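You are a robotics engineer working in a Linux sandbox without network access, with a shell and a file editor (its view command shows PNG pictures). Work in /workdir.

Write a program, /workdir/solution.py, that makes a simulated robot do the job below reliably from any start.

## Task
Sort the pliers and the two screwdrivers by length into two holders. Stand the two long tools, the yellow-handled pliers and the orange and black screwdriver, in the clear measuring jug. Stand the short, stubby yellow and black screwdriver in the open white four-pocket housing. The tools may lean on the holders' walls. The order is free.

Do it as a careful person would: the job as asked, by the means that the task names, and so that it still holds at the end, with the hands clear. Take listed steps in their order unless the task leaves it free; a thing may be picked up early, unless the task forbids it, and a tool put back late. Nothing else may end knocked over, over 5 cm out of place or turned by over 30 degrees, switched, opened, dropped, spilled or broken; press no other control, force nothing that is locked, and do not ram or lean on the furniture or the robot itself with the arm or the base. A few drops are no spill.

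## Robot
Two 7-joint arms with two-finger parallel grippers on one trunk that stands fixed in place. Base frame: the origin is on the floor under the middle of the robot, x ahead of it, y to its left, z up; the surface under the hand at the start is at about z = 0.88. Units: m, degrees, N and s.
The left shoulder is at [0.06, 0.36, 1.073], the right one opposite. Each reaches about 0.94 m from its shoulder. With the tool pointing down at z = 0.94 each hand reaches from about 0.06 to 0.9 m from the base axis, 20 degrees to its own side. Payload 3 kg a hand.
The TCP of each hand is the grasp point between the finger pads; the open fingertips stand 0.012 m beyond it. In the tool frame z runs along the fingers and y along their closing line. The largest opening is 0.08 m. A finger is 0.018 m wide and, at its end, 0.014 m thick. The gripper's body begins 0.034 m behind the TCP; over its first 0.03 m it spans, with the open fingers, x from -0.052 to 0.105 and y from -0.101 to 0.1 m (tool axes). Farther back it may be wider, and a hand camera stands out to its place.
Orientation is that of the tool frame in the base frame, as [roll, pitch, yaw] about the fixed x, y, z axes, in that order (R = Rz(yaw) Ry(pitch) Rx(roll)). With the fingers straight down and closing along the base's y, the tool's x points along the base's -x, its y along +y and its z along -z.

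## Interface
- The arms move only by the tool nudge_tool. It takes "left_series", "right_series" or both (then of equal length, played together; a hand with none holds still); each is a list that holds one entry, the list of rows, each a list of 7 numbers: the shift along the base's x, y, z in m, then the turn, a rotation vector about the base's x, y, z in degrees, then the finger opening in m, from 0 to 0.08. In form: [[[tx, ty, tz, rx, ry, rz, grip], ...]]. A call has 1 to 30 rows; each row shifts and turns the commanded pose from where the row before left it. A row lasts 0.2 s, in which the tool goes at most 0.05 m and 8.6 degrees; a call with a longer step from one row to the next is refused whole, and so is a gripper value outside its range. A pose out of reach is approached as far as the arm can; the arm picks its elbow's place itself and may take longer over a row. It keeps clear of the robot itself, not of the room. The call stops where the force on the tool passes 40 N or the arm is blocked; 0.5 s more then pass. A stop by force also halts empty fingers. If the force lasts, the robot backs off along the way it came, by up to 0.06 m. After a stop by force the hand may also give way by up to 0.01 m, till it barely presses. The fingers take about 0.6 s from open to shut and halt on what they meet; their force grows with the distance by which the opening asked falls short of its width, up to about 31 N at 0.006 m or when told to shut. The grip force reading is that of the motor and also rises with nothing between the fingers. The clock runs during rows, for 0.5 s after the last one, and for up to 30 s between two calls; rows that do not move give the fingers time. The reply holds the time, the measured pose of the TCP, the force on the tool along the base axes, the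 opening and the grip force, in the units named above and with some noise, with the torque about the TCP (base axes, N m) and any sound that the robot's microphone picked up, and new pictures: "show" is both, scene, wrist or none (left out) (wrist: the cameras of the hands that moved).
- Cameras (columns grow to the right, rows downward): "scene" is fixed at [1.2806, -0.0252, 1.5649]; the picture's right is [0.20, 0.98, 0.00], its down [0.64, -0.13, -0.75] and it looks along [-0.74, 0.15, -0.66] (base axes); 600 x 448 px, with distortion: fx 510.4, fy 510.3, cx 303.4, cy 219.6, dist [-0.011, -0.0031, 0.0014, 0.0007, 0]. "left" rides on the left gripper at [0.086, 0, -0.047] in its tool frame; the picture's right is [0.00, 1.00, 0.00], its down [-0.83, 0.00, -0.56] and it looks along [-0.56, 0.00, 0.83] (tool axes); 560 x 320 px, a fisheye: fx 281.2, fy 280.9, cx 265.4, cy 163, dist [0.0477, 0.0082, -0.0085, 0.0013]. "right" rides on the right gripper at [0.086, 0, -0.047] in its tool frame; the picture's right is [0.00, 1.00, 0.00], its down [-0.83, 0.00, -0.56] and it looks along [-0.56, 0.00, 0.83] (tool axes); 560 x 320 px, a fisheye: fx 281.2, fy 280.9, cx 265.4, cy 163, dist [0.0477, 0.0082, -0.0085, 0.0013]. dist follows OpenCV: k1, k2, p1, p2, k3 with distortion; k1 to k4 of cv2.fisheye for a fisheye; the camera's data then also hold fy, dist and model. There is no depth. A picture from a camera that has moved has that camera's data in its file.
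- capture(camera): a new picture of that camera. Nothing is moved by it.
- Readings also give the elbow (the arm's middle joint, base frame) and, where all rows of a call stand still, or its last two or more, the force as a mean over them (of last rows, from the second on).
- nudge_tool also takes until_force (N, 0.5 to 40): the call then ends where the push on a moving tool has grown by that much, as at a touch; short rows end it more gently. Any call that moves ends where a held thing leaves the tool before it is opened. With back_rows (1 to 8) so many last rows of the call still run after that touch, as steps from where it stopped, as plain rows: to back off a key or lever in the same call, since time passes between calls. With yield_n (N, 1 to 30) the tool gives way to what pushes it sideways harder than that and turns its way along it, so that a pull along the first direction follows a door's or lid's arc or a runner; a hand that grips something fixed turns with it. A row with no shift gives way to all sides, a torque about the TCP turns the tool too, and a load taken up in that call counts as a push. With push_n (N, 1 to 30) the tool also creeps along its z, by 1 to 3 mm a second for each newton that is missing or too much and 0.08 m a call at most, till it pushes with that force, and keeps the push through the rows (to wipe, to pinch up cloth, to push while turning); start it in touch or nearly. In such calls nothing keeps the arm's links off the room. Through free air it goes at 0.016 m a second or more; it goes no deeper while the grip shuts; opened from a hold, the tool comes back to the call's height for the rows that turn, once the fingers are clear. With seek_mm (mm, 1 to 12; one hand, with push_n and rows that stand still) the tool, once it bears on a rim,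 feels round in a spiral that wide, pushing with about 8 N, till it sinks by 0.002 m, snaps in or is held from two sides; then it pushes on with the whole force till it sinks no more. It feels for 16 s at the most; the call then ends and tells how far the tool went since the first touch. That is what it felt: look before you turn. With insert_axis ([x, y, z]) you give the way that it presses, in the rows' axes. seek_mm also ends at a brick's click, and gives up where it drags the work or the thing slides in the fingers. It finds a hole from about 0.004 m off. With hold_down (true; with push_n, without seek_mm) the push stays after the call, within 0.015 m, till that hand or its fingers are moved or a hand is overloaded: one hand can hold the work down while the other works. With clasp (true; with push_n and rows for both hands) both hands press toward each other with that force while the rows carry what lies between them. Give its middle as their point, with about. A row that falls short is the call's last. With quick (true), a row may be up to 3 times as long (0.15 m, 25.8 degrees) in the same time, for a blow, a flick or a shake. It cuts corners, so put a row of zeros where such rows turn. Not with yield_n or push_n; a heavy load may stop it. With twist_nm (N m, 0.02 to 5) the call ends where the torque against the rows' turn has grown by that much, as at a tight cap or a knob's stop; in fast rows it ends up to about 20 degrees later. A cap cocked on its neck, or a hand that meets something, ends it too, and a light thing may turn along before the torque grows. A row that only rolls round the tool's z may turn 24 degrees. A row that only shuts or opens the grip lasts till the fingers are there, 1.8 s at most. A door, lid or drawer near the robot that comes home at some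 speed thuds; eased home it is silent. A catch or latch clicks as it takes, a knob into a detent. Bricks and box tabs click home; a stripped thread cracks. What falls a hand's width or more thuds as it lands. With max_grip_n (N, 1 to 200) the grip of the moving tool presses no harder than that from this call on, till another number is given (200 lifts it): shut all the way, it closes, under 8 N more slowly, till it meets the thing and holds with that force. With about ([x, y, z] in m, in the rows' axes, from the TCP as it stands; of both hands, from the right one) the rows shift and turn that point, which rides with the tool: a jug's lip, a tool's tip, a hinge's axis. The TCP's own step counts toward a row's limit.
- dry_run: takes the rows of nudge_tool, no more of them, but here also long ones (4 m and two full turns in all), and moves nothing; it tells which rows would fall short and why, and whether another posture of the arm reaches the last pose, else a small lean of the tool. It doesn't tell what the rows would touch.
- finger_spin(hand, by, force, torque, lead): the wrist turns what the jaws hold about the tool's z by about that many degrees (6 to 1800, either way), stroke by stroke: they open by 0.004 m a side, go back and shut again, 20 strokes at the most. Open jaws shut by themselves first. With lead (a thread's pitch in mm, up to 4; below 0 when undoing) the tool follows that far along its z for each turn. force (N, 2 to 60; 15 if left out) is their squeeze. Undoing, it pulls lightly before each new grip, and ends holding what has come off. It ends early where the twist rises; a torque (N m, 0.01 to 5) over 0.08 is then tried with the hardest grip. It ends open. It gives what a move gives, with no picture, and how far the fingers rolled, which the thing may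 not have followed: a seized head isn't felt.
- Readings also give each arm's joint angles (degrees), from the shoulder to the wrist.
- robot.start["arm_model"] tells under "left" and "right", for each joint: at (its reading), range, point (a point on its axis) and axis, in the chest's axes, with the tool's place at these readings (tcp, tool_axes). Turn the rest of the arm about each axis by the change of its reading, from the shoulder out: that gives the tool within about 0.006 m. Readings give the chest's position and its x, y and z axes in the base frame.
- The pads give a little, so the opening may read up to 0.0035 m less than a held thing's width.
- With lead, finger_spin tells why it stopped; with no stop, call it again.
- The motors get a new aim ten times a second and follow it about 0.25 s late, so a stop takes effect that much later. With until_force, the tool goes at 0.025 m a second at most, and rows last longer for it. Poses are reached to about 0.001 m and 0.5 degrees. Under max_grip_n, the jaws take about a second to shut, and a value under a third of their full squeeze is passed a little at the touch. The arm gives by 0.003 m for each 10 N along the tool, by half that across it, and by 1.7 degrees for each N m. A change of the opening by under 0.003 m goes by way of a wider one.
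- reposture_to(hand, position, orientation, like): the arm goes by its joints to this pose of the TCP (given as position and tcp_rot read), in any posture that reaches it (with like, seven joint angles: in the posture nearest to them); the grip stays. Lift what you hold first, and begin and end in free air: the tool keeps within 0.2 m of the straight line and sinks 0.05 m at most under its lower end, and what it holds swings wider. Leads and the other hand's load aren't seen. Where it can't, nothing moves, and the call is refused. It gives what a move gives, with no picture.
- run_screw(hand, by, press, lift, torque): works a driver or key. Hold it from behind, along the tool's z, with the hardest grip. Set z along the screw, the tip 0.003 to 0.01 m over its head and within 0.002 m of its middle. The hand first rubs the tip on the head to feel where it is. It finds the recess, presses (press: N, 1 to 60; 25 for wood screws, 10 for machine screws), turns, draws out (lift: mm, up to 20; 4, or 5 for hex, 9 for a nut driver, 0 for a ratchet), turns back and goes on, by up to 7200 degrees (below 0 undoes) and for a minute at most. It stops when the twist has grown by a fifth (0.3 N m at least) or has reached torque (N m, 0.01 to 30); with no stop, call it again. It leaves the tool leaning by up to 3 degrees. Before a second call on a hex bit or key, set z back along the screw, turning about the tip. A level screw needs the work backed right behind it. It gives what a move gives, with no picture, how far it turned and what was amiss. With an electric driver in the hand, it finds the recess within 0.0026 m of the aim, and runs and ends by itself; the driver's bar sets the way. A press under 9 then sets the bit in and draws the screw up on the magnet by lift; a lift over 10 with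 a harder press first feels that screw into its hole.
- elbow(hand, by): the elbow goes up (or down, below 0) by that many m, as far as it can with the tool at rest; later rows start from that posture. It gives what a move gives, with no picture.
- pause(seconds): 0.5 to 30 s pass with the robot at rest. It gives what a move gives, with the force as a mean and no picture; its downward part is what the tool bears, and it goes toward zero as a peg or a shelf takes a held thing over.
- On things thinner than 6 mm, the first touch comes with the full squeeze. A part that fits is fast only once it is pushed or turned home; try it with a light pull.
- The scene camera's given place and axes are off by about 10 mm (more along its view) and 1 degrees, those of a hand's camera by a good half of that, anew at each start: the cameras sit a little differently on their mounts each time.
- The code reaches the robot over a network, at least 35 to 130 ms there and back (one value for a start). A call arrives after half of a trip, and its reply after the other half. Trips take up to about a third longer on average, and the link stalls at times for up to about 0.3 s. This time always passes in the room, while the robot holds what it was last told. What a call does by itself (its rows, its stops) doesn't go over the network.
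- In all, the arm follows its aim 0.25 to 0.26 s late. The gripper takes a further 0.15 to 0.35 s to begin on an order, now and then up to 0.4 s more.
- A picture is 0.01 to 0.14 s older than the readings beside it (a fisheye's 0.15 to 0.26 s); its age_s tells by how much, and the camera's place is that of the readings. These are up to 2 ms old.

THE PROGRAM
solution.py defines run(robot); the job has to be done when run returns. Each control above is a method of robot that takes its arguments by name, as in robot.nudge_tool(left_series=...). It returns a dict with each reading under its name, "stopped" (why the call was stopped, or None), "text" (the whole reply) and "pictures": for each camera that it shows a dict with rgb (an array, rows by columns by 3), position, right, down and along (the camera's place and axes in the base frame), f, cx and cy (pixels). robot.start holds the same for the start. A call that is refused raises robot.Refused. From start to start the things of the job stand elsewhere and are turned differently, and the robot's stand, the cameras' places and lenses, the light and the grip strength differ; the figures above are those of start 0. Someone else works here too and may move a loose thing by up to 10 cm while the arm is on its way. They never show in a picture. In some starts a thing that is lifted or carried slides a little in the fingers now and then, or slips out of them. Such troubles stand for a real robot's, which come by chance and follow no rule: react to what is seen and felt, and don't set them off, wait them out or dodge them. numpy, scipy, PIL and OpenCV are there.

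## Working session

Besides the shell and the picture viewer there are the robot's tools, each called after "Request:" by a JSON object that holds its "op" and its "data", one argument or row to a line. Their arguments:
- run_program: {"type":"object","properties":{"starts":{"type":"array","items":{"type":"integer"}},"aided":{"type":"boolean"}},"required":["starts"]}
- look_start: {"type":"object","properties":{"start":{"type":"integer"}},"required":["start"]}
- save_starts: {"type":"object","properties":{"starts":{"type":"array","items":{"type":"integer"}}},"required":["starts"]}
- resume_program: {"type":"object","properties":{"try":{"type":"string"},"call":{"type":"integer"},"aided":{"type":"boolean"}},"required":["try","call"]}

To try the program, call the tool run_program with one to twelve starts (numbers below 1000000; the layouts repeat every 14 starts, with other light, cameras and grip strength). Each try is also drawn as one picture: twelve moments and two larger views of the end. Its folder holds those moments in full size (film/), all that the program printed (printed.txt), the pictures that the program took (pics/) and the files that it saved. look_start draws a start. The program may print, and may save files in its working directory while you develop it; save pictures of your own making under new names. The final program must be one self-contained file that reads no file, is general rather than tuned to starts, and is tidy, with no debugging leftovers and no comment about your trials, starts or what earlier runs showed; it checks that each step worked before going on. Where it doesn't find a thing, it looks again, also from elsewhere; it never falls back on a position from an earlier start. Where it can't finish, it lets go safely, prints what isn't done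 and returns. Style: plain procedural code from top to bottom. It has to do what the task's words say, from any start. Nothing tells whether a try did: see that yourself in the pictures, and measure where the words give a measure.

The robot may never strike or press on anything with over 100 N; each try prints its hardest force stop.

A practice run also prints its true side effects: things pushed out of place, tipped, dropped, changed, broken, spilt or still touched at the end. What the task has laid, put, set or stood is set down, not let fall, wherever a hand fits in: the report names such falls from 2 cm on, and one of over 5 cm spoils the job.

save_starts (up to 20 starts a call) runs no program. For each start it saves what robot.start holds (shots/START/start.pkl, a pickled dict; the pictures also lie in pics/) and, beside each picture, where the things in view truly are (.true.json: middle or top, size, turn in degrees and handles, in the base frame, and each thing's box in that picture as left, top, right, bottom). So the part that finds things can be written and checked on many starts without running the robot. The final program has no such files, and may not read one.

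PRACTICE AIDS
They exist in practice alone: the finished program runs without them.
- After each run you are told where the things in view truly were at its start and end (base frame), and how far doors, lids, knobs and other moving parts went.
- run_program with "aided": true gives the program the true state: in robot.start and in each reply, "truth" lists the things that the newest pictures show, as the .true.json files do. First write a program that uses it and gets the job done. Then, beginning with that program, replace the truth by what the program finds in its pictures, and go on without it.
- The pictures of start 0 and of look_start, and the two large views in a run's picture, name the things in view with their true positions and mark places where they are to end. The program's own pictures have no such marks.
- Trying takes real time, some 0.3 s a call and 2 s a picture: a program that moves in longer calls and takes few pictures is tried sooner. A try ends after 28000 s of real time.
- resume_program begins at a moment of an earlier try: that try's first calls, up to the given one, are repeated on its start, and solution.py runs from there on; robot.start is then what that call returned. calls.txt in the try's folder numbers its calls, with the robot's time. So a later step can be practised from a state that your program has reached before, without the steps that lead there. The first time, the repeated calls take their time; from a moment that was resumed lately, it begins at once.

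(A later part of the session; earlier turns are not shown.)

Request:
{"op": "run_program", "data": {
  "starts": [138,139,140,141,142,143,144,145,146,147,148,149],
  "aided": false
}}

```text
start 138: the program ran to its end; ended at 358 s after 232 calls; force stops 0; side effects: none; picture: runs/042_start138/film.png
truly, at the start (base frame, m): pliers middle [0.68, -0.234, 0.888], turned 172.0 degrees; jug top [0.81, 0.178, 0.884], turned 3.0 degrees; cross screwdriver middle [0.549, 0.184, 0.895], turned -148.0 degrees; stubby screwdriver middle [0.59, 0.049, 0.896], turned -41.0 degrees; housing top [0.732, -0.033, 0.884], turned 74.0 degrees; measuring jug middle [0.825, 0.179, 0.952], turned 3.0 degrees; knurled terminal nut middle [0.804, 0.35, 0.946], turned -87.0 degrees; battery module middle [0.8, 0.42, 0.913], turned -87.0 degrees; knurled terminal nut middle [0.796, 0.49, 0.946], turned -87.0 degrees; module housing middle [0.732, -0.033, 0.905], turned 74.0 degrees; test button middle [0.976, 0.257, 0.93], slid to -0.0 (shut 0.0, open 0.003); probe switch middle [0.97, 0.315, 0.93], turned to 0.0 degrees (shut 0.0, open 90.0); knurled terminal nut middle [0.865, -0.14, 0.946], turned -94.0 degrees; reset button middle [1.018, 0.337, 1.044], slid to -0.0 (shut 0.0, open 0.003); emergency stop button middle [1.04, 0.28, 1.07], slid to 0.0 (shut 0.0, open 0.008); knurled terminal nut middle [0.855, -0.28, 0.946], turned -94.0 degrees
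truly, at the end (base frame, m): pliers middle [0.814, 0.204, 0.968], turned -109.0 degrees; jug top [0.81, 0.179, 0.884], turned 3.0 degrees; cross screwdriver middle [0.806, 0.171, 0.974], turned 120.0 degrees; stubby screwdriver middle [0.71, -0.101, 0.931], turned 109.0 degrees; housing top [0.732, -0.033, 0.884], turned 74.0 degrees
truly, parts that move: test button slides from 0 (shut) to 3 (open) mm: -0 at the start, -0 to -0 on the way, -0 at the end; probe switch turns from 0 (shut) to 90 (open) degrees: 0 at the start, 0 to 0 on the way, 0 at the end; reset button slides from 0 (shut) to 3 (open) mm: -0 at the start, -0 to -0 on the way, -0 at the end; emergency stop button slides from 0 (shut) to 8 (open) mm: 0 at the start, 0 to 0 on the way, 0 at the end; test range dial turns from 0 (shut) to 90 (open) degrees: 0 at the start, 0 to 0 on the way, 0 at the end; tester power switch turns from 0 (shut) to 90 (open) degrees: 90 at the start, 90 to 90 on the way, 90 at the end; right clamp arm turns from 0 (shut) to 85 (open) degrees: 0 at the start, 0 to 0 on the way, 0 at the end; air shut-off valve turns from 0 (shut) to 90 (open) degrees: 90 at the start, 90 to 90 on the way, 90 at the end
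solution.py:1484: RuntimeWarning: invalid value encountered in arcsin
  return f"[{v[0][0]:.4f} {v[0][1]:.4f} {v[0][2]:.4f} yaw {bearing(v[1][:, 0]):.1f} inc {np.degrees(np.arcsin(-v[1][2, 0])):.1f}" + (f" sp {v[2]:.1f}]" if len(v) > 2 and v[2] else "]")
Shifted in the fingers: the pliers.
Done: stand the stubby screwdriver in the housing.
Done: stand the pliers in the jug.
Done: stand the long screwdriver in the jug.

start 139: the program ran to its end; ended at 527 s after 315 calls; force stops 0; side effects: none; picture: runs/042_start139/film.png
truly, at the start (base frame, m): pliers middle [0.648, -0.144, 0.888], turned 79.0 degrees; jug top [0.889, 0.148, 0.884], turned -14.0 degrees; cross screwdriver middle [0.646, 0.358, 0.895], turned -101.0 degrees; stubby screwdriver middle [0.604, 0.182, 0.896], turned 48.0 degrees; housing top [0.75, -0.07, 0.884], turned 90.0 degrees; module housing middle [0.75, -0.07, 0.905], turned 90.0 degrees; knurled terminal nut middle [0.804, 0.3, 0.946], turned -87.0 degrees; knurled terminal nut middle [0.796, 0.44, 0.946], turned -87.0 degrees; battery module middle [0.8, 0.37, 0.913], turned -87.0 degrees; knurled terminal nut middle [0.865, -0.19, 0.946], turned -94.0 degrees; battery module middle [0.86, -0.26, 0.913], turned -94.0 degrees; knurled terminal nut middle [0.855, -0.329, 0.946], turned -94.0 degrees; measuring jug middle [0.903, 0.145, 0.952], turned -14.0 degrees; reset button middle [1.018, 0.287, 1.044], slid to -0.0 (shut 0.0, open 0.003); test range dial middle [0.97, 0.345, 0.93], turned to 0.0 degrees (shut 0.0, open 90.0); probe switch middle [0.97, 0.265, 0.93], turned to 0.0 degrees (shut 0.0, open 90.0)
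truly, at the end (base frame, m): pliers middle [0.904, 0.168, 0.967], turned -159.0 degrees; jug top [0.889, 0.148, 0.884], turned -14.0 degrees; cross screwdriver middle [0.871, 0.141, 0.97], turned -33.0 degrees; stubby screwdriver middle [0.746, -0.142, 0.931], turned 147.0 degrees; housing top [0.75, -0.07, 0.884], turned 90.0 degrees
truly, parts that move: reset button slides from 0 (shut) to 3 (open) mm: -0 at the start, -0 to -0 on the way, -0 at the end; test range dial turns from 0 (shut) to 90 (open) degrees: 0 at the start, 0 to 0 on the way, 0 at the end; probe switch turns from 0 (shut) to 90 (open) degrees: 0 at the start, 0 to 0 on the way, 0 at the end; tester power switch turns from 0 (shut) to 90 (open) degrees: 90 at the start, 90 to 90 on the way, 90 at the end; emergency stop button slides from 0 (shut) to 8 (open) mm: 0 at the start, 0 to 0 on the way, 0 at the end; test button slides from 0 (shut) to 3 (open) mm: -0 at the start, -0 to -0 on the way, -0 at the end; test probe slides from 0 (shut) to 35 (open) mm: -0 at the start, -0 to -0 on the way, -0 at the end; right clamp arm turns from 0 (shut) to 85 (open) degrees: 0 at the start, 0 to 0 on the way, 0 at the end
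Not seen where expected: the stubby screwdriver.
The fingers did not get down to the long screwdriver.
Done: stand the stubby screwdriver in the housing.
Done: stand the pliers in the jug.
Done: stand the long screwdriver in the jug.

start 140: the program ran to its end; ended at 375 s after 234 calls; force stops 0; side effects: none; picture: runs/042_start140/film.png
truly, at the start (base frame, m): pliers middle [0.649, -0.206, 0.888], turned -163.0 degrees; jug top [0.705, 0.215, 0.884], turned -63.0 degrees; cross screwdriver middle [0.639, 0.454, 0.895], turned 136.0 degrees; stubby screwdriver middle [0.529, 0.132, 0.896], turned -35.0 degrees; housing top [0.789, 0.041, 0.884], turned 178.0 degrees; measuring jug middle [0.712, 0.202, 0.952], turned -63.0 degrees; knurled terminal nut middle [0.865, -0.14, 0.946], turned -94.0 degrees; module housing middle [0.789, 0.041, 0.905], turned 178.0 degrees; battery module middle [0.86, -0.21, 0.913], turned -94.0 degrees; knurled terminal nut middle [0.855, -0.28, 0.946], turned -94.0 degrees; knurled terminal nut middle [0.804, 0.35, 0.946], turned -87.0 degrees
truly, at the end (base frame, m): pliers middle [0.711, 0.239, 0.967], turned -98.0 degrees; jug top [0.705, 0.215, 0.884], turned -63.0 degrees; cross screwdriver middle [0.693, 0.189, 0.984], turned 107.0 degrees; stubby screwdriver middle [0.71, 0.042, 0.931], turned -159.0 degrees; housing top [0.789, 0.041, 0.884], turned 178.0 degrees
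truly, parts that move: emergency stop button slides from 0 (shut) to 8 (open) mm: 0 at the start, 0 to 0 on the way, 0 at the end; reset button slides from 0 (shut) to 3 (open) mm: -0 at the start, -0 to -0 on the way, -0 at the end; test button slides from 0 (shut) to 3 (open) mm: -0 at the start, -0 to -0 on the way, -0 at the end; probe switch turns from 0 (shut) to 90 (open) degrees: 0 at the start, 0 to 0 on the way, 0 at the end; test range dial turns from 0 (shut) to 90 (open) degrees: 0 at the start, 0 to 0 on the way, 0 at the end; tester power switch turns from 0 (shut) to 90 (open) degrees: 90 at the start, 90 to 90 on the way, 90 at the end; right clamp arm turns from 0 (shut) to 85 (open) degrees: 0 at the start, 0 to 0 on the way, 0 at the end; charge start button slides from 0 (shut) to 3 (open) mm: -0 at the start, -0 to -0 on the way, -0 at the end
Done: stand the stubby screwdriver in the housing.
Done: stand the pliers in the jug.
Done: stand the long screwdriver in the jug.

start 141: the program ran to its end; ended at 451 s after 273 calls; force stops 0; side effects: none; picture: runs/042_start141/film.png
truly, at the start (base frame, m): pliers middle [0.565, -0.123, 0.888], turned -110.0 degrees; jug top [0.77, 0.1, 0.884], turned 90.0 degrees; cross screwdriver middle [0.575, 0.291, 0.895], turned -3.0 degrees; stubby screwdriver middle [0.556, 0.12, 0.896], turned -29.0 degrees; housing top [0.742, -0.088, 0.884], turned 127.0 degrees; module housing middle [0.742, -0.088, 0.905], turned 127.0 degrees; knurled terminal nut middle [0.804, 0.25, 0.946], turned -87.0 degrees; knurled terminal nut middle [0.796, 0.39, 0.946], turned -87.0 degrees; battery module middle [0.8, 0.32, 0.913], turned -87.0 degrees; measuring jug middle [0.77,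 0.115, 0.952], turned 90.0 degrees; knurled terminal nut middle [0.865, -0.24, 0.946], turned -94.0 degrees; battery module middle [0.86, -0.31, 0.913], turned -94.0 degrees; knurled terminal nut middle [0.855, -0.379, 0.946], turned -94.0 degrees; reset button middle [1.018, 0.237, 1.044], slid to -0.0 (shut 0.0, open 0.003); test range dial middle [0.97, 0.295, 0.93], turned to 0.0 degrees (shut 0.0, open 90.0); tester power switch middle [0.97, 0.375, 0.93], turned to 90.0 degrees (shut 0.0, open 90.0)
truly, at the end (base frame, m): pliers middle [0.784, 0.114, 0.966], turned -132.0 degrees; jug top [0.771, 0.1, 0.884], turned 91.0 degrees; cross screwdriver middle [0.771, 0.089, 0.97], turned 93.0 degrees; stubby screwdriver middle [0.696, -0.025, 0.931], turned 77.0 degrees; housing top [0.742, -0.088, 0.884], turned 127.0 degrees
truly, parts that move: reset button slides from 0 (shut) to 3 (open) mm: -0 at the start, -0 to -0 on the way, -0 at the end; test range dial turns from 0 (shut) to 90 (open) degrees: 0 at the start, 0 to 0 on the way, 0 at the end; tester power switch turns from 0 (shut) to 90 (open) degrees: 90 at the start, 90 to 90 on the way, 90 at the end; probe switch turns from 0 (shut) to 90 (open) degrees: 0 at the start, 0 to 0 on the way, 0 at the end; emergency stop button slides from 0 (shut) to 8 (open) mm: 0 at the start, 0 to 0 on the way, 0 at the end; test button slides from 0 (shut) to 3 (open) mm: -0 at the start, -0 to -0 on the way, -0 at the end
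Not seen where expected: the stubby screwdriver.
Done: stand the stubby screwdriver in the housing.
Done: stand the pliers in the jug.
Done: stand the long screwdriver in the jug.

start 142: the program ran to its end; ended at 379 s after 237 calls; force stops 0; side effects: none; picture: runs/042_start142/film.png
truly, at the start (base frame, m): pliers middle [0.688, -0.216, 0.888], turned -114.0 degrees; jug top [0.82, 0.1, 0.884], turned 90.0 degrees; cross screwdriver middle [0.61, 0.308, 0.895], turned 104.0 degrees; stubby screwdriver middle [0.663, 0.149, 0.896], turned -17.0 degrees; housing top [0.915, -0.06, 0.884], turned -167.0 degrees
truly, at the end (base frame, m): pliers middle [0.8, 0.099, 0.965], turned -4.0 degrees; jug top [0.819, 0.099, 0.884], turned 90.0 degrees; cross screwdriver middle [0.827, 0.097, 0.971], turned 155.0 degrees; stubby screwdriver middle [0.838, -0.078, 0.931], turned -174.0 degrees; housing top [0.915, -0.06, 0.884], turned -167.0 degrees
truly, parts that move: test button slides from 0 (shut) to 3 (open) mm: -0 at the start, -0 to -0 on the way, -0 at the end; reset button slides from 0 (shut) to 3 (open) mm: -0 at the start, -0 to -0 on the way, -0 at the end; emergency stop button slides from 0 (shut) to 8 (open) mm: 0 at the start, 0 to 0 on the way, 0 at the end; probe switch turns from 0 (shut) to 90 (open) degrees: 0 at the start, 0 to 0 on the way, 0 at the end; test range dial turns from 0 (shut) to 90 (open) degrees: 0 at the start, 0 to 0 on the way, 0 at the end; tester power switch turns from 0 (shut) to 90 (open) degrees: 90 at the start, 90 to 90 on the way, 90 at the end; right clamp arm turns from 0 (shut) to 85 (open) degrees: 0 at the start, 0 to 0 on the way, 0 at the end; air shut-off valve turns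 from 0 (shut) to 90 (open) degrees: 90 at the start, 90 to 90 on the way, 90 at the end
Done: stand the stubby screwdriver in the housing.
Done: stand the pliers in the jug.
Done: stand the long screwdriver in the jug.

start 143: the program ran to its end; ended at 394 s after 242 calls; force stops 0; side effects: none; picture: runs/042_start143/film.png
truly, at the start (base frame, m): pliers middle [0.666, -0.25, 0.888], turned 145.0 degrees; jug top [0.936, 0.188, 0.884], turned 154.0 degrees; cross screwdriver middle [0.674, 0.38, 0.895], turned -10.0 degrees; stubby screwdriver middle [0.644, 0.157, 0.896], turned 19.0 degrees; housing top [0.829, 0.032, 0.884], turned 177.0 degrees; knurled terminal nut middle [0.854, 0.35, 0.946], turned -87.0 degrees; knurled terminal nut middle [0.846, 0.49, 0.946], turned -87.0 degrees; battery module middle [0.85, 0.42, 0.913], turned -87.0 degrees; knurled terminal nut middle [0.915, -0.14, 0.946], turned -94.0 degrees; module housing middle [0.829, 0.032, 0.905], turned 177.0 degrees; knurled terminal nut middle [0.905, -0.279, 0.946], turned -94.0 degrees; measuring jug middle [0.923, 0.195, 0.952], turned 154.0 degrees; battery module middle [0.91, -0.21, 0.913], turned -94.0 degrees
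truly, at the end (base frame, m): pliers middle [0.924, 0.198, 0.964], turned -32.0 degrees; jug top [0.934, 0.188, 0.884], turned 153.0 degrees; cross screwdriver middle [0.903, 0.185, 0.983], turned -7.0 degrees; stubby screwdriver middle [0.751, 0.038, 0.931], turned 144.0 degrees; housing top [0.829, 0.032, 0.884], turned 177.0 degrees
truly, parts that move: emergency stop button slides from 0 (shut) to 8 (open) mm: 0 at the start, 0 to 0 on the way, 0 at the end; reset button slides from 0 (shut) to 3 (open) mm: -0 at the start, -0 to -0 on the way, -0 at the end; test button slides from 0 (shut) to 3 (open) mm: -0 at the start, -0 to -0 on the way, -0 at the end; probe switch turns from 0 (shut) to 90 (open) degrees: 0 at the start, 0 to 0 on the way, 0 at the end; test range dial turns from 0 (shut) to 90 (open) degrees: 0 at the start, 0 to 0 on the way, 0 at the end; tester power switch turns from 0 (shut) to 90 (open) degrees: 90 at the start, 90 to 90 on the way, 90 at the end; right clamp arm turns from 0 (shut) to 85 (open) degrees: 0 at the start, 0 to 0 on the way, 0 at the end; air shut-off valve turns from 0 (shut) to 90 (open) degrees: 90 at the start, 90 to 90 on the way, 90 at the end
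Done: stand the stubby screwdriver in the housing.
Done: stand the pliers in the jug.
Done: stand the long screwdriver in the jug.

start 144: the program ran to its end; ended at 679 s after 473 calls; force stops 0; side effects: none; picture: runs/042_start144/film.png
truly, at the start (base frame, m): pliers middle [0.618, -0.169, 0.888], turned 90.0 degrees; jug top [0.765, 0.124, 0.884], turned 42.0 degrees; cross screwdriver middle [0.577, 0.367, 0.895], turned -24.0 degrees; stubby screwdriver middle [0.566, 0.041, 0.896], turned 176.0 degrees; housing top [0.735, -0.104, 0.884], turned -72.0 degrees; module housing middle [0.735, -0.104, 0.905], turned -72.0 degrees; knurled terminal nut middle [0.804, 0.35, 0.946], turned -87.0 degrees; knurled terminal nut middle [0.865, -0.14, 0.946], turned -94.0 degrees; measuring jug middle [0.776, 0.134, 0.952], turned 42.0 degrees; knurled terminal nut middle [0.855, -0.279, 0.946], turned -94.0 degrees; battery module middle [0.86, -0.21, 0.913], turned -94.0 degrees; battery module middle [0.8, 0.42, 0.913], turned -87.0 degrees; knurled terminal nut middle [0.796, 0.49, 0.946], turned -87.0 degrees; sponge middle [0.8, -0.425, 0.896]; probe switch middle [0.97, 0.315, 0.93], turned to 0.0 degrees (shut 0.0, open 90.0)
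truly, at the end (base frame, m): pliers middle [0.748, 0.137, 0.966], turned -14.0 degrees; jug top [0.765, 0.124, 0.884], turned 42.0 degrees; cross screwdriver middle [0.634, 0.294, 0.895], turned -5.0 degrees; stubby screwdriver middle [0.71, -0.033, 0.931], turned -178.0 degrees; housing top [0.735, -0.104, 0.884], turned -72.0 degrees; knurled terminal nut middle [0.804, 0.35, 0.946], turned -87.0 degrees; measuring jug middle [0.776, 0.134, 0.952], turned 42.0 degrees; battery module middle [0.8, 0.42, 0.913], turned -87.0 degrees; knurled terminal nut middle [0.796, 0.49, 0.946], turned -87.0 degrees; probe switch middle [0.97, 0.315, 0.93], turned to 0.0 degrees (shut 0.0, open 90.0); test button middle [0.976, 0.257, 0.93], slid to -0.0 (shut 0.0, open 0.003); test range dial middle [0.97, 0.395, 0.93], turned to 0.0 degrees (shut 0.0, open 90.0); reset button middle [1.018, 0.337, 1.044], slid to -0.0 (shut 0.0, open 0.003); tester power switch middle [0.97, 0.475, 0.93], turned to 90.0 degrees (shut 0.0, open 90.0)
truly, parts that move: probe switch turns from 0 (shut) to 90 (open) degrees: 0 at the start, 0 to 0 on the way, 0 at the end; emergency stop button slides from 0 (shut) to 8 (open) mm: 0 at the start, 0 to 0 on the way, 0 at the end; reset button slides from 0 (shut) to 3 (open) mm: -0 at the start, -0 to -0 on the way, -0 at the end; test button slides from 0 (shut) to 3 (open) mm: -0 at the start, -0 to -0 on the way, -0 at the end; test range dial turns from 0 (shut) to 90 (open) degrees: 0 at the start, 0 to 0 on the way, 0 at the end; tester power switch turns from 0 (shut) to 90 (open) degrees: 90 at the start, 90 to 90 on the way, 90 at the end; right clamp arm turns from 0 (shut) to 85 (open) degrees: 0 at the start, 0 to 0 on the way, 0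 at the end; air shut-off valve turns from 0 (shut) to 90 (open) degrees: 90 at the start, 90 to 90 on the way, 90 at the end
Slipped out of the right hand: the pliers.
Shifted in the fingers: the pliers.
Slipped out of the left hand: the long screwdriver.
Slipped out of the left hand: the long screwdriver.
The fingers did not get down to the long screwdriver.
No hand can take the long screwdriver from there.
No hand can take the long screwdriver from there.
No hand can take the long screwdriver from there.
No hand can take the long screwdriver from there.
Done: stand the stubby screwdriver in the housing.
Done: stand the pliers in the jug.
Not done: stand the long screwdriver in the jug.

start 145: the program ran to its end; ended at 664 s after 374 calls; force stops 0; side effects: none; picture: runs/042_start145/film.png
truly, at the start (base frame, m): pliers middle [0.508, -0.065, 0.888], turned -130.0 degrees; jug top [0.678, 0.129, 0.884], turned -4.0 degrees; cross screwdriver middle [0.545, 0.419, 0.895], turned -8.0 degrees; stubby screwdriver middle [0.468, 0.146, 0.896], turned -12.0 degrees; housing top [0.755, -0.005, 0.884], turned -176.0 degrees; knurled terminal nut middle [0.815, -0.19, 0.946], turned -94.0 degrees; module housing middle [0.755, -0.005, 0.905], turned -176.0 degrees; battery module middle [0.81, -0.26, 0.913], turned -94.0 degrees; measuring jug middle [0.693, 0.128, 0.952], turned -4.0 degrees; knurled terminal nut middle [0.805, -0.33, 0.946], turned -94.0 degrees; knurled terminal nut middle [0.746, 0.44, 0.946], turned -87.0 degrees; knurled terminal nut middle [0.754, 0.3, 0.946], turned -87.0 degrees; battery module middle [0.75, 0.37, 0.913], turned -87.0 degrees; sponge middle [0.75, -0.475, 0.896]
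truly, at the end (base frame, m): pliers middle [0.684, 0.103, 0.968], turned 88.0 degrees; jug top [0.678, 0.129, 0.884], turned -4.0 degrees; cross screwdriver middle [0.708, 0.133, 0.982], turned 174.0 degrees; stubby screwdriver middle [0.829, -0.001, 0.931], turned -127.0 degrees; housing top [0.755, -0.005, 0.884], turned -176.0 degrees
truly, parts that move: emergency stop button slides from 0 (shut) to 8 (open) mm: 0 at the start, 0 to 0 on the way, 0 at the end; test button slides from 0 (shut) to 3 (open) mm: -0 at the start, -0 to -0 on the way, -0 at the end; reset button slides from 0 (shut) to 3 (open) mm: -0 at the start, -0 to -0 on the way, -0 at the end; probe switch turns from 0 (shut) to 90 (open) degrees: 0 at the start, 0 to 0 on the way, 0 at the end; test range dial turns from 0 (shut) to 90 (open) degrees: 0 at the start, 0 to 0 on the way, 0 at the end; tester power switch turns from 0 (shut) to 90 (open) degrees: 90 at the start, 90 to 90 on the way, 90 at the end; charge start button slides from 0 (shut) to 3 (open) mm: -0 at the start, -0 to -0 on the way, -0 at the end; test probe slides from 0 (shut) to 35 (open) mm: -0 at the start, -0 to -0 on the way, -0 at the end
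Slipped out of the right hand: the stubby screwdriver.
Shifted in the fingers: the stubby screwdriver.
Slipped out of the left hand: the pliers.
Slipped out of the left hand: the long screwdriver.
Done: stand the stubby screwdriver in the housing.
Done: stand the pliers in the jug.
Done: stand the long screwdriver in the jug.

start 146: the program ran to its end; ended at 291 s after 187 calls; force stops 0; side effects: none; picture: runs/042_start146/film.png
truly, at the start (base frame, m): pliers middle [0.578, -0.327, 0.888], turned 132.0 degrees; jug top [0.79, 0.108, 0.884], turned -42.0 degrees; cross screwdriver middle [0.58, 0.28, 0.895], turned 53.0 degrees; stubby screwdriver middle [0.512, -0.059, 0.896], turned 63.0 degrees; housing top [0.731, -0.113, 0.884], turned 170.0 degrees; knurled terminal nut middle [0.804, 0.25, 0.946], turned -87.0 degrees; knurled terminal nut middle [0.796, 0.39, 0.946], turned -87.0 degrees; measuring jug middle [0.801, 0.098, 0.952], turned -42.0 degrees; battery module middle [0.8, 0.32, 0.913], turned -87.0 degrees; module housing middle [0.731, -0.113, 0.905], turned 170.0 degrees; knurled terminal nut middle [0.865, -0.24, 0.946], turned -94.0 degrees; knurled terminal nut middle [0.855, -0.38, 0.946], turned -94.0 degrees; battery module middle [0.86, -0.31, 0.913], turned -94.0 degrees
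truly, at the end (base frame, m): pliers middle [0.772, 0.104, 0.965], turned 48.0 degrees; jug top [0.79, 0.108, 0.884], turned -42.0 degrees; cross screwdriver middle [0.811, 0.13, 0.983], turned -106.0 degrees; stubby screwdriver middle [0.8, -0.129, 0.931], turned -150.0 degrees; housing top [0.731, -0.113, 0.884], turned 170.0 degrees
truly, parts that move: emergency stop button slides from 0 (shut) to 8 (open) mm: 0 at the start, 0 to 0 on the way, 0 at the end; test button slides from 0 (shut) to 3 (open) mm: -0 at the start, -0 to -0 on the way, -0 at the end; reset button slides from 0 (shut) to 3 (open) mm: -0 at the start, -0 to -0 on the way, -0 at the end; probe switch turns from 0 (shut) to 90 (open) degrees: 0 at the start, 0 to 0 on the way, 0 at the end; test range dial turns from 0 (shut) to 90 (open) degrees: 0 at the start, 0 to 0 on the way, 0 at the end; tester power switch turns from 0 (shut) to 90 (open) degrees: 90 at the start, 90 to 90 on the way, 90 at the end; right clamp arm turns from 0 (shut) to 85 (open) degrees: 0 at the start, 0 to 0 on the way, 0 at the end; air shut-off valve turns from 0 (shut) to 90 (open) degrees: 90 at the start, 90 to 90 on the way, 90 at the end
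Shifted in the fingers: the pliers.
Done: stand the stubby screwdriver in the housing.
Done: stand the pliers in the jug.
Done: stand the long screwdriver in the jug.

start 147: the program ran to its end; ended at 449 s after 275 calls; force stops 0; side effects: none; picture: runs/042_start147/film.png
truly, at the start (base frame, m): pliers middle [0.648, -0.255, 0.888], turned 138.0 degrees; jug top [0.778, 0.143, 0.884], turned -113.0 degrees; cross screwdriver middle [0.598, 0.326, 0.895], turned -102.0 degrees; stubby screwdriver middle [0.482, 0.088, 0.896], turned 111.0 degrees; housing top [0.811, -0.057, 0.884], turned 11.0 degrees; knurled terminal nut middle [0.815, -0.19, 0.946], turned -94.0 degrees; battery module middle [0.81, -0.26, 0.913], turned -94.0 degrees; knurled terminal nut middle [0.805, -0.33, 0.946], turned -94.0 degrees; knurled terminal nut middle [0.754, 0.3, 0.946], turned -87.0 degrees; module housing middle [0.811, -0.057, 0.905], turned 11.0 degrees; knurled terminal nut middle [0.746, 0.44, 0.946], turned -87.0 degrees; battery module middle [0.75, 0.37, 0.913], turned -87.0 degrees; sponge middle [0.75, -0.475, 0.896]; measuring jug middle [0.772, 0.13, 0.952], turned -113.0 degrees
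truly, at the end (base frame, m): pliers middle [0.801, 0.158, 0.968], turned -178.0 degrees; jug top [0.778, 0.144, 0.884], turned -113.0 degrees; cross screwdriver middle [0.763, 0.169, 0.984], turned -101.0 degrees; stubby screwdriver middle [0.736, -0.071, 0.931], turned -145.0 degrees; housing top [0.811, -0.057, 0.884], turned 11.0 degrees
truly, parts that move: emergency stop button slides from 0 (shut) to 8 (open) mm: 0 at the start, 0 to 0 on the way, 0 at the end; test button slides from 0 (shut) to 3 (open) mm: -0 at the start, -0 to -0 on the way, -0 at the end; reset button slides from 0 (shut) to 3 (open) mm: -0 at the start, -0 to -0 on the way, -0 at the end; probe switch turns from 0 (shut) to 90 (open) degrees: 0 at the start, 0 to 0 on the way, 0 at the end; test range dial turns from 0 (shut) to 90 (open) degrees: 0 at the start, 0 to 0 on the way, 0 at the end; tester power switch turns from 0 (shut) to 90 (open) degrees: 90 at the start, 90 to 90 on the way, 90 at the end; charge start button slides from 0 (shut) to 3 (open) mm: -0 at the start, -0 to -0 on the way, -0 at the end; test probe slides from 0 (shut) to 35 (open) mm: -0 at the start, -0 to -0 on the way, -0 at the end
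Not seen where expected: the stubby screwdriver.
Done: stand the stubby screwdriver in the housing.
Done: stand the pliers in the jug.
Done: stand the long screwdriver in the jug.

start 148: the program ran to its end; ended at 399 s after 238 calls; force stops 0; side effects: none; picture: runs/042_start148/film.png
truly, at the start (base frame, m): pliers middle [0.66, -0.362, 0.888], turned -134.0 degrees; jug top [0.72, 0.092, 0.884], turned 107.0 degrees; cross screwdriver middle [0.57, 0.288, 0.895], turned 0.0 degrees; stubby screwdriver middle [0.566, -0.013, 0.896], turned -150.0 degrees; measuring jug middle [0.716, 0.106, 0.952], turned 107.0 degrees; knurled terminal nut middle [0.804, 0.25, 0.946], turned -87.0 degrees; battery module middle [0.8, 0.32, 0.913], turned -87.0 degrees; knurled terminal nut middle [0.796, 0.39, 0.946], turned -87.0 degrees; knurled terminal nut middle [0.865, -0.24, 0.946], turned -94.0 degrees; knurled terminal nut middle [0.855, -0.38, 0.946], turned -94.0 degrees; battery module middle [0.86, -0.31, 0.913], turned -94.0 degrees; module housing middle [0.847, -0.108, 0.905], turned -14.0 degrees
truly, at the end (base frame, m): pliers middle [0.739, 0.104, 0.967], turned -127.0 degrees; jug top [0.72, 0.092, 0.884], turned 108.0 degrees; cross screwdriver middle [0.692, 0.086, 0.984], turned 54.0 degrees; stubby screwdriver middle [0.768, -0.092, 0.931], turned -171.0 degrees; housing top [0.847, -0.108, 0.884], turned -14.0 degrees
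truly, parts that move: emergency stop button slides from 0 (shut) to 8 (open) mm: 0 at the start, 0 to 0 on the way, 0 at the end; test button slides from 0 (shut) to 3 (open) mm: -0 at the start, -0 to -0 on the way, -0 at the end; reset button slides from 0 (shut) to 3 (open) mm: -0 at the start, -0 to -0 on the way, -0 at the end; probe switch turns from 0 (shut) to 90 (open) degrees: 0 at the start, 0 to 0 on the way, 0 at the end; test range dial turns from 0 (shut) to 90 (open) degrees: 0 at the start, 0 to 0 on the way, 0 at the end; tester power switch turns from 0 (shut) to 90 (open) degrees: 90 at the start, 90 to 90 on the way, 90 at the end; right clamp arm turns from 0 (shut) to 85 (open) degrees: 0 at the start, 0 to 0 on the way, 0 at the end; air shut-off valve turns from 0 (shut) to 90 (open) degrees: 90 at the start, 90 to 90 on the way, 90 at the end
Done: stand the stubby screwdriver in the housing.
Done: stand the pliers in the jug.
Done: stand the long screwdriver in the jug.

start 149: the program ran to its end; ended at 432 s after 272 calls; force stops 0; side effects: none; picture: runs/042_start149/film.png
truly, at the start (base frame, m): pliers middle [0.602, -0.236, 0.888], turned 7.0 degrees; jug top [0.839, 0.152, 0.884], turned 92.0 degrees; cross screwdriver middle [0.474, 0.242, 0.895], turned 77.0 degrees; stubby screwdriver middle [0.502, -0.07, 0.896], turned 47.0 degrees; housing top [0.739, -0.04, 0.884], turned -152.0 degrees; knurled terminal nut middle [0.754, 0.3, 0.946], turned -87.0 degrees; knurled terminal nut middle [0.815, -0.19, 0.946], turned -94.0 degrees; module housing middle [0.739, -0.04, 0.905], turned -152.0 degrees; battery module middle [0.75, 0.37, 0.913], turned -87.0 degrees; knurled terminal nut middle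 [0.746, 0.44, 0.946], turned -87.0 degrees; knurled terminal nut middle [0.805, -0.33, 0.946], turned -94.0 degrees; battery module middle [0.81, -0.26, 0.913], turned -94.0 degrees; measuring jug middle [0.839, 0.167, 0.952], turned 92.0 degrees
truly, at the end (base frame, m): pliers middle [0.86, 0.166, 0.968], turned -169.0 degrees; jug top [0.839, 0.152, 0.884], turned 92.0 degrees; cross screwdriver middle [0.84, 0.141, 0.97], turned 91.0 degrees; stubby screwdriver middle [0.803, -0.011, 0.931], turned -115.0 degrees; housing top [0.739, -0.04, 0.884], turned -152.0 degrees
truly, parts that move: emergency stop button slides from 0 (shut) to 8 (open) mm: 0 at the start, 0 to 0 on the way, 0 at the end; test button slides from 0 (shut) to 3 (open) mm: -0 at the start, -0 to -0 on the way, -0 at the end; reset button slides from 0 (shut) to 3 (open) mm: -0 at the start, -0 to -0 on the way, -0 at the end; probe switch turns from 0 (shut) to 90 (open) degrees: 0 at the start, 0 to 0 on the way, 0 at the end; test range dial turns from 0 (shut) to 90 (open) degrees: 0 at the start, 0 to 0 on the way, 0 at the end; tester power switch turns from 0 (shut) to 90 (open) degrees: 90 at the start, 90 to 90 on the way, 90 at the end; charge start button slides from 0 (shut) to 3 (open) mm: -0 at the start, -0 to -0 on the way, -0 at the end; test probe slides from 0 (shut) to 35 (open) mm: -0 at the start, -0 to -0 on the way, -0 at the end
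Not seen where expected: the stubby screwdriver.
Done: stand the stubby screwdriver in the housing.
Done: stand the pliers in the jug.
Done: stand the long screwdriver in the jug.
```

```bash
cd /workdir && python3 dev/br.py 42; grep -v " try \| dry " runs/042_start144/trace.txt | tail -62 | cut -c1-210
```

```text
138 (L12) 358.4s: c140p35 Shifted in the fingers: the pliers. || w0.34 w0.34
139 (L13) 527.2s: c44p15 Not seen where expected: the stubby. ; c186p55 The fingers did not get down to the long. || p50:hold-jug 0.16/8 w0.34 p79:hold-jug 0.19/7
140 (L0) 374.9s:  || 
141 (L1) 451.4s: c46p15 Not seen where expected: the stubby. || 
142 (L2) 379.2s:  || 
143 (L3) 393.3s:  || w0.38 w0.43 p49:hold-jug 0.15/4
144 (L4) 679.4s: c67p21 SHORT left (0.07767 0.5381) (66.4 48.5 -43.5 6 ; c79p23 SHORT left (0.06945 0.1414) (65.7 47.8 -42.5 5 ; c84p24 SHORT left (0.05857 0.8519) (66.4 46.3 -42.7 6 ; c96p26 Slipped out of the right hand: the pliers. ; c148p44 Shifted in the fingers: the pliers. ; c185p52 Slipped out of the left hand: the long. ; c232p67 Slipped out of the left hand: the long. ; c272p81 SHORT left (0.02031 0.3296) (-143.4 -12 151.2  ; c273p82 The fingers did not get down to the long. ; c277p82 SHORT left (0.1225 0.3771) (-146 6.5 163.4 155 ; c281p82 SHORT left (0.1181 0.521) (-147.1 7 164.2 155. ; c282p82 SHORT left (0.272 177.4) (-147.1 7 164.2 155.9 ; c284p83 SHORT left (0.3457 131.6) (-146.7 6.5 164.1 15 ; c286p84 SHORT left (0.2751 179) (-146.8 6.1 164.8 155. ; c288p85 SHORT left (0.2172 99.41) (-146.2 5.9 163.8 15 ; c290p86 SHORT left (0.215 101.4) (-146.4 5.6 164.8 154 ; c292p87 SHORT left (0.2631 179.3) (-145.9 5.6 164 155. ; c297p88 SHORT left (0.1185 0.1) (-146.5 6 164.8 154.9  ; c313p95 No hand can take the long from there. ; c313p95 push long None ; c317p95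 SHORT left (0.1147 0.7582) (-145.9 6.5 164 155 ; c321p95 SHORT left (0.1113 0.4602) (-146.1 7.1 163.8 1 ; c322p95 SHORT left (0.2678 178.6) (-146.5 6.9 164.7 15 ; c324p96 SHORT left (0.3422 135.4) (-145.8 6.6 163.9 15 ; c326p97 SHORT left (0.2693 177.2) (-146.1 5.9 164.8 15 ; c328p98 SHORT left (0.2097 96.56) (-146.1 5.8 164.6 15 ; c330p99 SHORT left (0.2064 105.1) (-145.8 5.4 164.6 15 ; c332p100 SHORT left (0.2571 175.7) (-145.6 5.4 164.8 15 ; c337p101 SHORT left (0.1115 0.5169) (-145.4 5.9 164.4 1 ; c353p108 No hand can take the long from there. ; c353p108 push long None ; c357p108 SHORT left (0.1086 0.1414) (-145.6 6.4 164.8 1 ; c361p108 SHORT left (0.1054 0.5145) (-145.6 6.9 164.5 1 ; c362p108 SHORT left (0.2646 174.9) (-145.6 6.7 164.8 15 ; c364p109 SHORT left (0.3389 139.2) (-144.9 6.3 164.2 15 ; c366p110 SHORT left (0.2628 173.5) (-145 5.7 164.8 153. ; c368p111 SHORT left (0.2025 92.97) (-144.7 5.4 164.8 15 ; c370p112 SHORT left (0.1982 109.3) (-144.4 5 164.5 152. ; c372p113 SHORT left (0.2522 171.5) (-144.4 4.9 164.8 15 ; c377p114 SHORT left (0.1063 0.7226) (-144 5.3 164.3 152 ; c393p121 No hand can take the long from there. ; c393p121 push long None ; c397p121 SHORT left (0.1029 0.07086) (-144.1 5.7 164.5  ; c401p121 SHORT left (0.1003 0.4747) (-144.4 6.2 164.6 1 ; c402p121 SHORT left (0.2607 170.8) (-144.2 6 164.8 152. ; c404p122 SHORT left (0.3357 143.7) (-143.7 5.3 164.8 15 ; c406p123 SHORT left (0.2579 169.3) (-143.4 5.1 164.3 15 ; c408p124 SHORT left (0.1973 89.55) (-143.4 4.7 164.7 15 ; c410p125 SHORT left (0.191 113.5) (-143.1 4.3 164.8 150 ; c412p126 SHORT left (0.2481 167.4) (-142.9 4.2 164.4 15 ; c417p127 SHORT left (0.1013 0.1) (-143 4.6 164.8 150.7  ; c433p134 No hand can take the long from there. ; c433p134 push long None ; c437p134 SHORT left (0.09795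 0.5186) (-142.5 5 164 151. ; c441p134 SHORT left (0.09541 0.1) (-143.1 5.4 164.8 150 ; c442p134 SHORT left (0.2582 166.7) (-142.9 5.3 164.6 15 ; c444p135 SHORT left (0.3335 147.7) (-142.7 4.8 164.8 15 ; c446p136 SHORT left (0.2528 165.3) (-142.3 4 164.8 149. ; c448p137 SHORT left (0.1921 86.11) (-142.1 3.9 164.7 14 ; c450p138 SHORT left (0.1843 117.7) (-141.9 3.2 164.8 14 ; c452p139 SHORT left (0.2447 163.5) (-141.8 3.1 164.6 14 ; c457p140 SHORT left (0.09569 0) (-141.7 3.6 164.7 149.3 ; c473p147 Not done: stand the long in the jug. || 
145 (L5) 663.5s: c48p15 Slipped out of the right hand: the stubby. ; c129p36 Shifted in the fingers: the stubby. ; c184p47 Slipped out of the left hand: the pliers. ; c269p73 Slipped out of the left hand: the long. || 
146 (L6) 290.6s: c91p29 Shifted in the fingers: the pliers. || 
147 (L7) 448.5s: c45p15 Not seen where expected: the stubby. || w0.34 p64:hold-jug 0.14/4
148 (L8) 399.2s:  || 
149 (L9) 432.2s: c45p15 Not seen where expected: the stubby. || 
 574.2 c393 p121 survey jug 0.2991 [  0.7639   0.126  123.6914]
 574.2 c393 p121 survey stubby screwdriver 1.348 [0.7126 -0.0345 0.8840 yaw 18.0 inc -88.4]
 574.2 c393 p121 survey long screwdriver 1.616 [0.5321 0.3010 0.8965 yaw -3.0 inc 3.3]
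 574.2 c393 p121 survey pliers 1.156 [0.7188 0.1175 1.0456 yaw 8.4 inc 69.1 sp 7.3]
 574.2 c393 p121 ways long screwdriver ((2.2 l 0.028 36) (2.3 r 0.028 36) (2.3 l 0.028 45) (2.6 r 0.028 45))
 574.2 c393 p121 way long screwdriver None
 574.2 c393 p121 PRINT No hand can take the long screwdriver from there.
 574.2 c393 p121 push long screwdriver None
 574.2 c397 p121 reply nudge_tool left hand out of reach, approached as far as the arm can: row 1 (row 1: joint 3, 7 at its end (1 is 
 595.6 c397 p121 SHORT left (0.1029 0.07086) (-144.1 5.7 164.5 152.2 53.4 -22.5 -209.9)
 595.6 c401 p121 reply nudge_tool left hand out of reach, approached as far as the arm can: row 1 (row 1: joint 3, 7 at its end (1 is 
 596.5 c401 p121 SHORT left (0.1003 0.4747) (-144.4 6.2 164.6 152.4 53.1 -22.3 -209.5)
 596.5 c402 p121 reply nudge_tool left hand out of reach, approached as far as the arm can: row 1 (row 1: joint 3, 7 at its end (1 is 
 597.2 c402 p121 SHORT left (0.2607 170.8) (-144.2 6 164.8 152.1 54.1 -22.7 -209.8)
 597.2 c404 p122 reply nudge_tool left hand out of reach, approached as far as the arm can: row 1 (row 1: joint 3, 7 at its end (1 is 
 598.0 c404 p122 SHORT left (0.3357 143.7) (-143.7 5.3 164.8 151.7 55.4 -23.4 -209.9)
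 598.0 c406 p123 reply nudge_tool left hand out of reach, approached as far as the arm can: row 1 (row 1: joint 3, 7 at its end (1 is 
 598.8 c406 p123 SHORT left (0.2579 169.3) (-143.4 5.1 164.3 152 53.8 -23.7 -207.8)
 598.8 c408 p124 reply nudge_tool left hand out of reach, approached as far as the arm can: row 1 (row 1: joint 3, 7 at its end (1 is 
 599.6 c408 p124 SHORT left (0.1973 89.55) (-143.4 4.7 164.7 151.4 55.5 -24 -208.7)
 599.6 c410 p125 reply nudge_tool left hand out of reach, approached as far as the arm can: row 1 (row 1: joint 3, 7 at its end (1 is 
 600.4 c410 p125 SHORT left (0.191 113.5) (-143.1 4.3 164.8 150.8 57.8 -24.4 -209.8)
 600.4 c412 p126 reply nudge_tool left hand out of reach, approached as far as the arm can: row 1 (row 1: joint 3, 7 at its end (1 is 
 601.2 c412 p126 SHORT left (0.2481 167.4) (-142.9 4.2 164.4 151.2 56.6 -24.8 -208)
 601.2 c417 p127 reply nudge_tool left hand out of reach, approached as far as the arm can: row 1 (row 1: joint 3, 7 at its end (1 is 
 602.2 c417 p127 SHORT left (0.1013 0.1) (-143 4.6 164.8 150.7 58.4 -24.5 -209.9)
 625.1 c433 p134 survey housing 0.4816 [  0.7361  -0.1034 107.8692]
 625.1 c433 p134 survey jug 0.3009 [  0.7639   0.1255 122.533 ]
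 625.1 c433 p134 survey stubby screwdriver 1.338 [0.7130 -0.0347 0.8840 yaw 38.6 inc -88.5]
 625.1 c433 p134 survey long screwdriver 1.611 [0.5323 0.3010 0.8965 yaw -3.0 inc 3.3]
 625.1 c433 p134 survey pliers 1.153 [0.7179 0.1214 1.0454 yaw 2.0 inc 68.9 sp 5.1]
 625.1 c433 p134 ways long screwdriver ((2 l 0.028 45) (2.5 l 0.028 26) (2.9 r 0.028 36) (2.9 l 0.028 36))
 625.1 c433 p134 way long screwdriver None
 625.1 c433 p134 PRINT No hand can take the long screwdriver from there.
 625.1 c433 p134 push long screwdriver None
 625.1 c437 p134 reply nudge_tool left hand out of reach, approached as far as the arm can: row 1 (row 1: joint 3, 7 at its end (1 is 
 649.0 c437 p134 SHORT left (0.09795 0.5186) (-142.5 5 164 151.2 56.8 -25 -208.5)
 649.0 c441 p134 reply nudge_tool left hand out of reach, approached as far as the arm can: row 1 (row 1: joint 3, 7 at its end (1 is 
 649.9 c441 p134 SHORT left (0.09541 0.1) (-143.1 5.4 164.8 150.8 58.2 -24.7 -209.9)
 649.9 c442 p134 reply nudge_tool left hand out of reach, approached as far as the arm can: row 1 (row 1: joint 3, 7 at its end (1 is 
 650.8 c442 p134 SHORT left (0.2582 166.7) (-142.9 5.3 164.6 150.9 57.7 -25.1 -208.6)
 650.8 c444 p135 reply nudge_tool left hand out of reach, approached as far as the arm can: row 1 (row 1: joint 3, 7 at its end (1 is 
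 651.6 c444 p135 SHORT left (0.3335 147.7) (-142.7 4.8 164.8 150.6 58.7 -25.4 -208.9)
 651.6 c446 p136 reply nudge_tool left hand out of reach, approached as far as the arm can: row 1 (row 1: joint 3, 7 at its end (1 is 
 652.4 c446 p136 SHORT left (0.2528 165.3) (-142.3 4 164.8 149.7 60.9 -25.9 -209.8)
 652.4 c448 p137 reply nudge_tool left hand out of reach, approached as far as the arm can: row 1 (row 1: joint 3, 7 at its end (1 is 
 653.4 c448 p137 SHORT left (0.1921 86.11) (-142.1 3.9 164.7 149.8 60.6 -26.2 -209)
 653.4 c450 p138 reply nudge_tool left hand out of reach, approached as far as the arm can: row 1 (row 1: joint 3, 7 at its end (1 is 
 654.2 c450 p138 SHORT left (0.1843 117.7) (-141.9 3.2 164.8 149.3 61.4 -27.3 -208.8)
 654.2 c452 p139 reply nudge_tool left hand out of reach, approached as far as the arm can: row 1 (row 1: joint 3, 7 at its end (1 is 
 655.0 c452 p139 SHORT left (0.2447 163.5) (-141.8 3.1 164.6 149.7 60.3 -27.6 -207)
 655.0 c457 p140 reply nudge_tool left hand out of reach, approached as far as the arm can: row 1 (row 1: joint 3, 7 at its end (1 is 
 656.0 c457 p140 SHORT left (0.09569 0) (-141.7 3.6 164.7 149.3 62.3 -27.4 -209.1)
 679.4 c473 p147 survey housing 0.4279 [  0.7362  -0.1038 107.8322]
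 679.4 c473 p147 survey jug 0.3094 [  0.7631   0.1245 489.8358]
 679.4 c473 p147 survey stubby screwdriver 1.259 [0.7126 -0.0351 0.8840 yaw 47.3 inc -87.9]
 679.4 c473 p147 survey long screwdriver 1.615 [0.5323 0.3011 0.8965 yaw -3.2 inc 3.3]
 679.4 c473 p147 survey pliers 1.112 [0.7340 0.0459 1.0339 yaw 59.2 inc 60.0 sp 3.8]
 679.4 c473 p147 PRINT Done: stand the stubby screwdriver in the housing.
 679.4 c473 p147 PRINT Done: stand the pliers in the jug.
 679.4 c473 p147 PRINT Not done: stand the long screwdriver in the jug.
 679.4 c473 p147 end 1143
```

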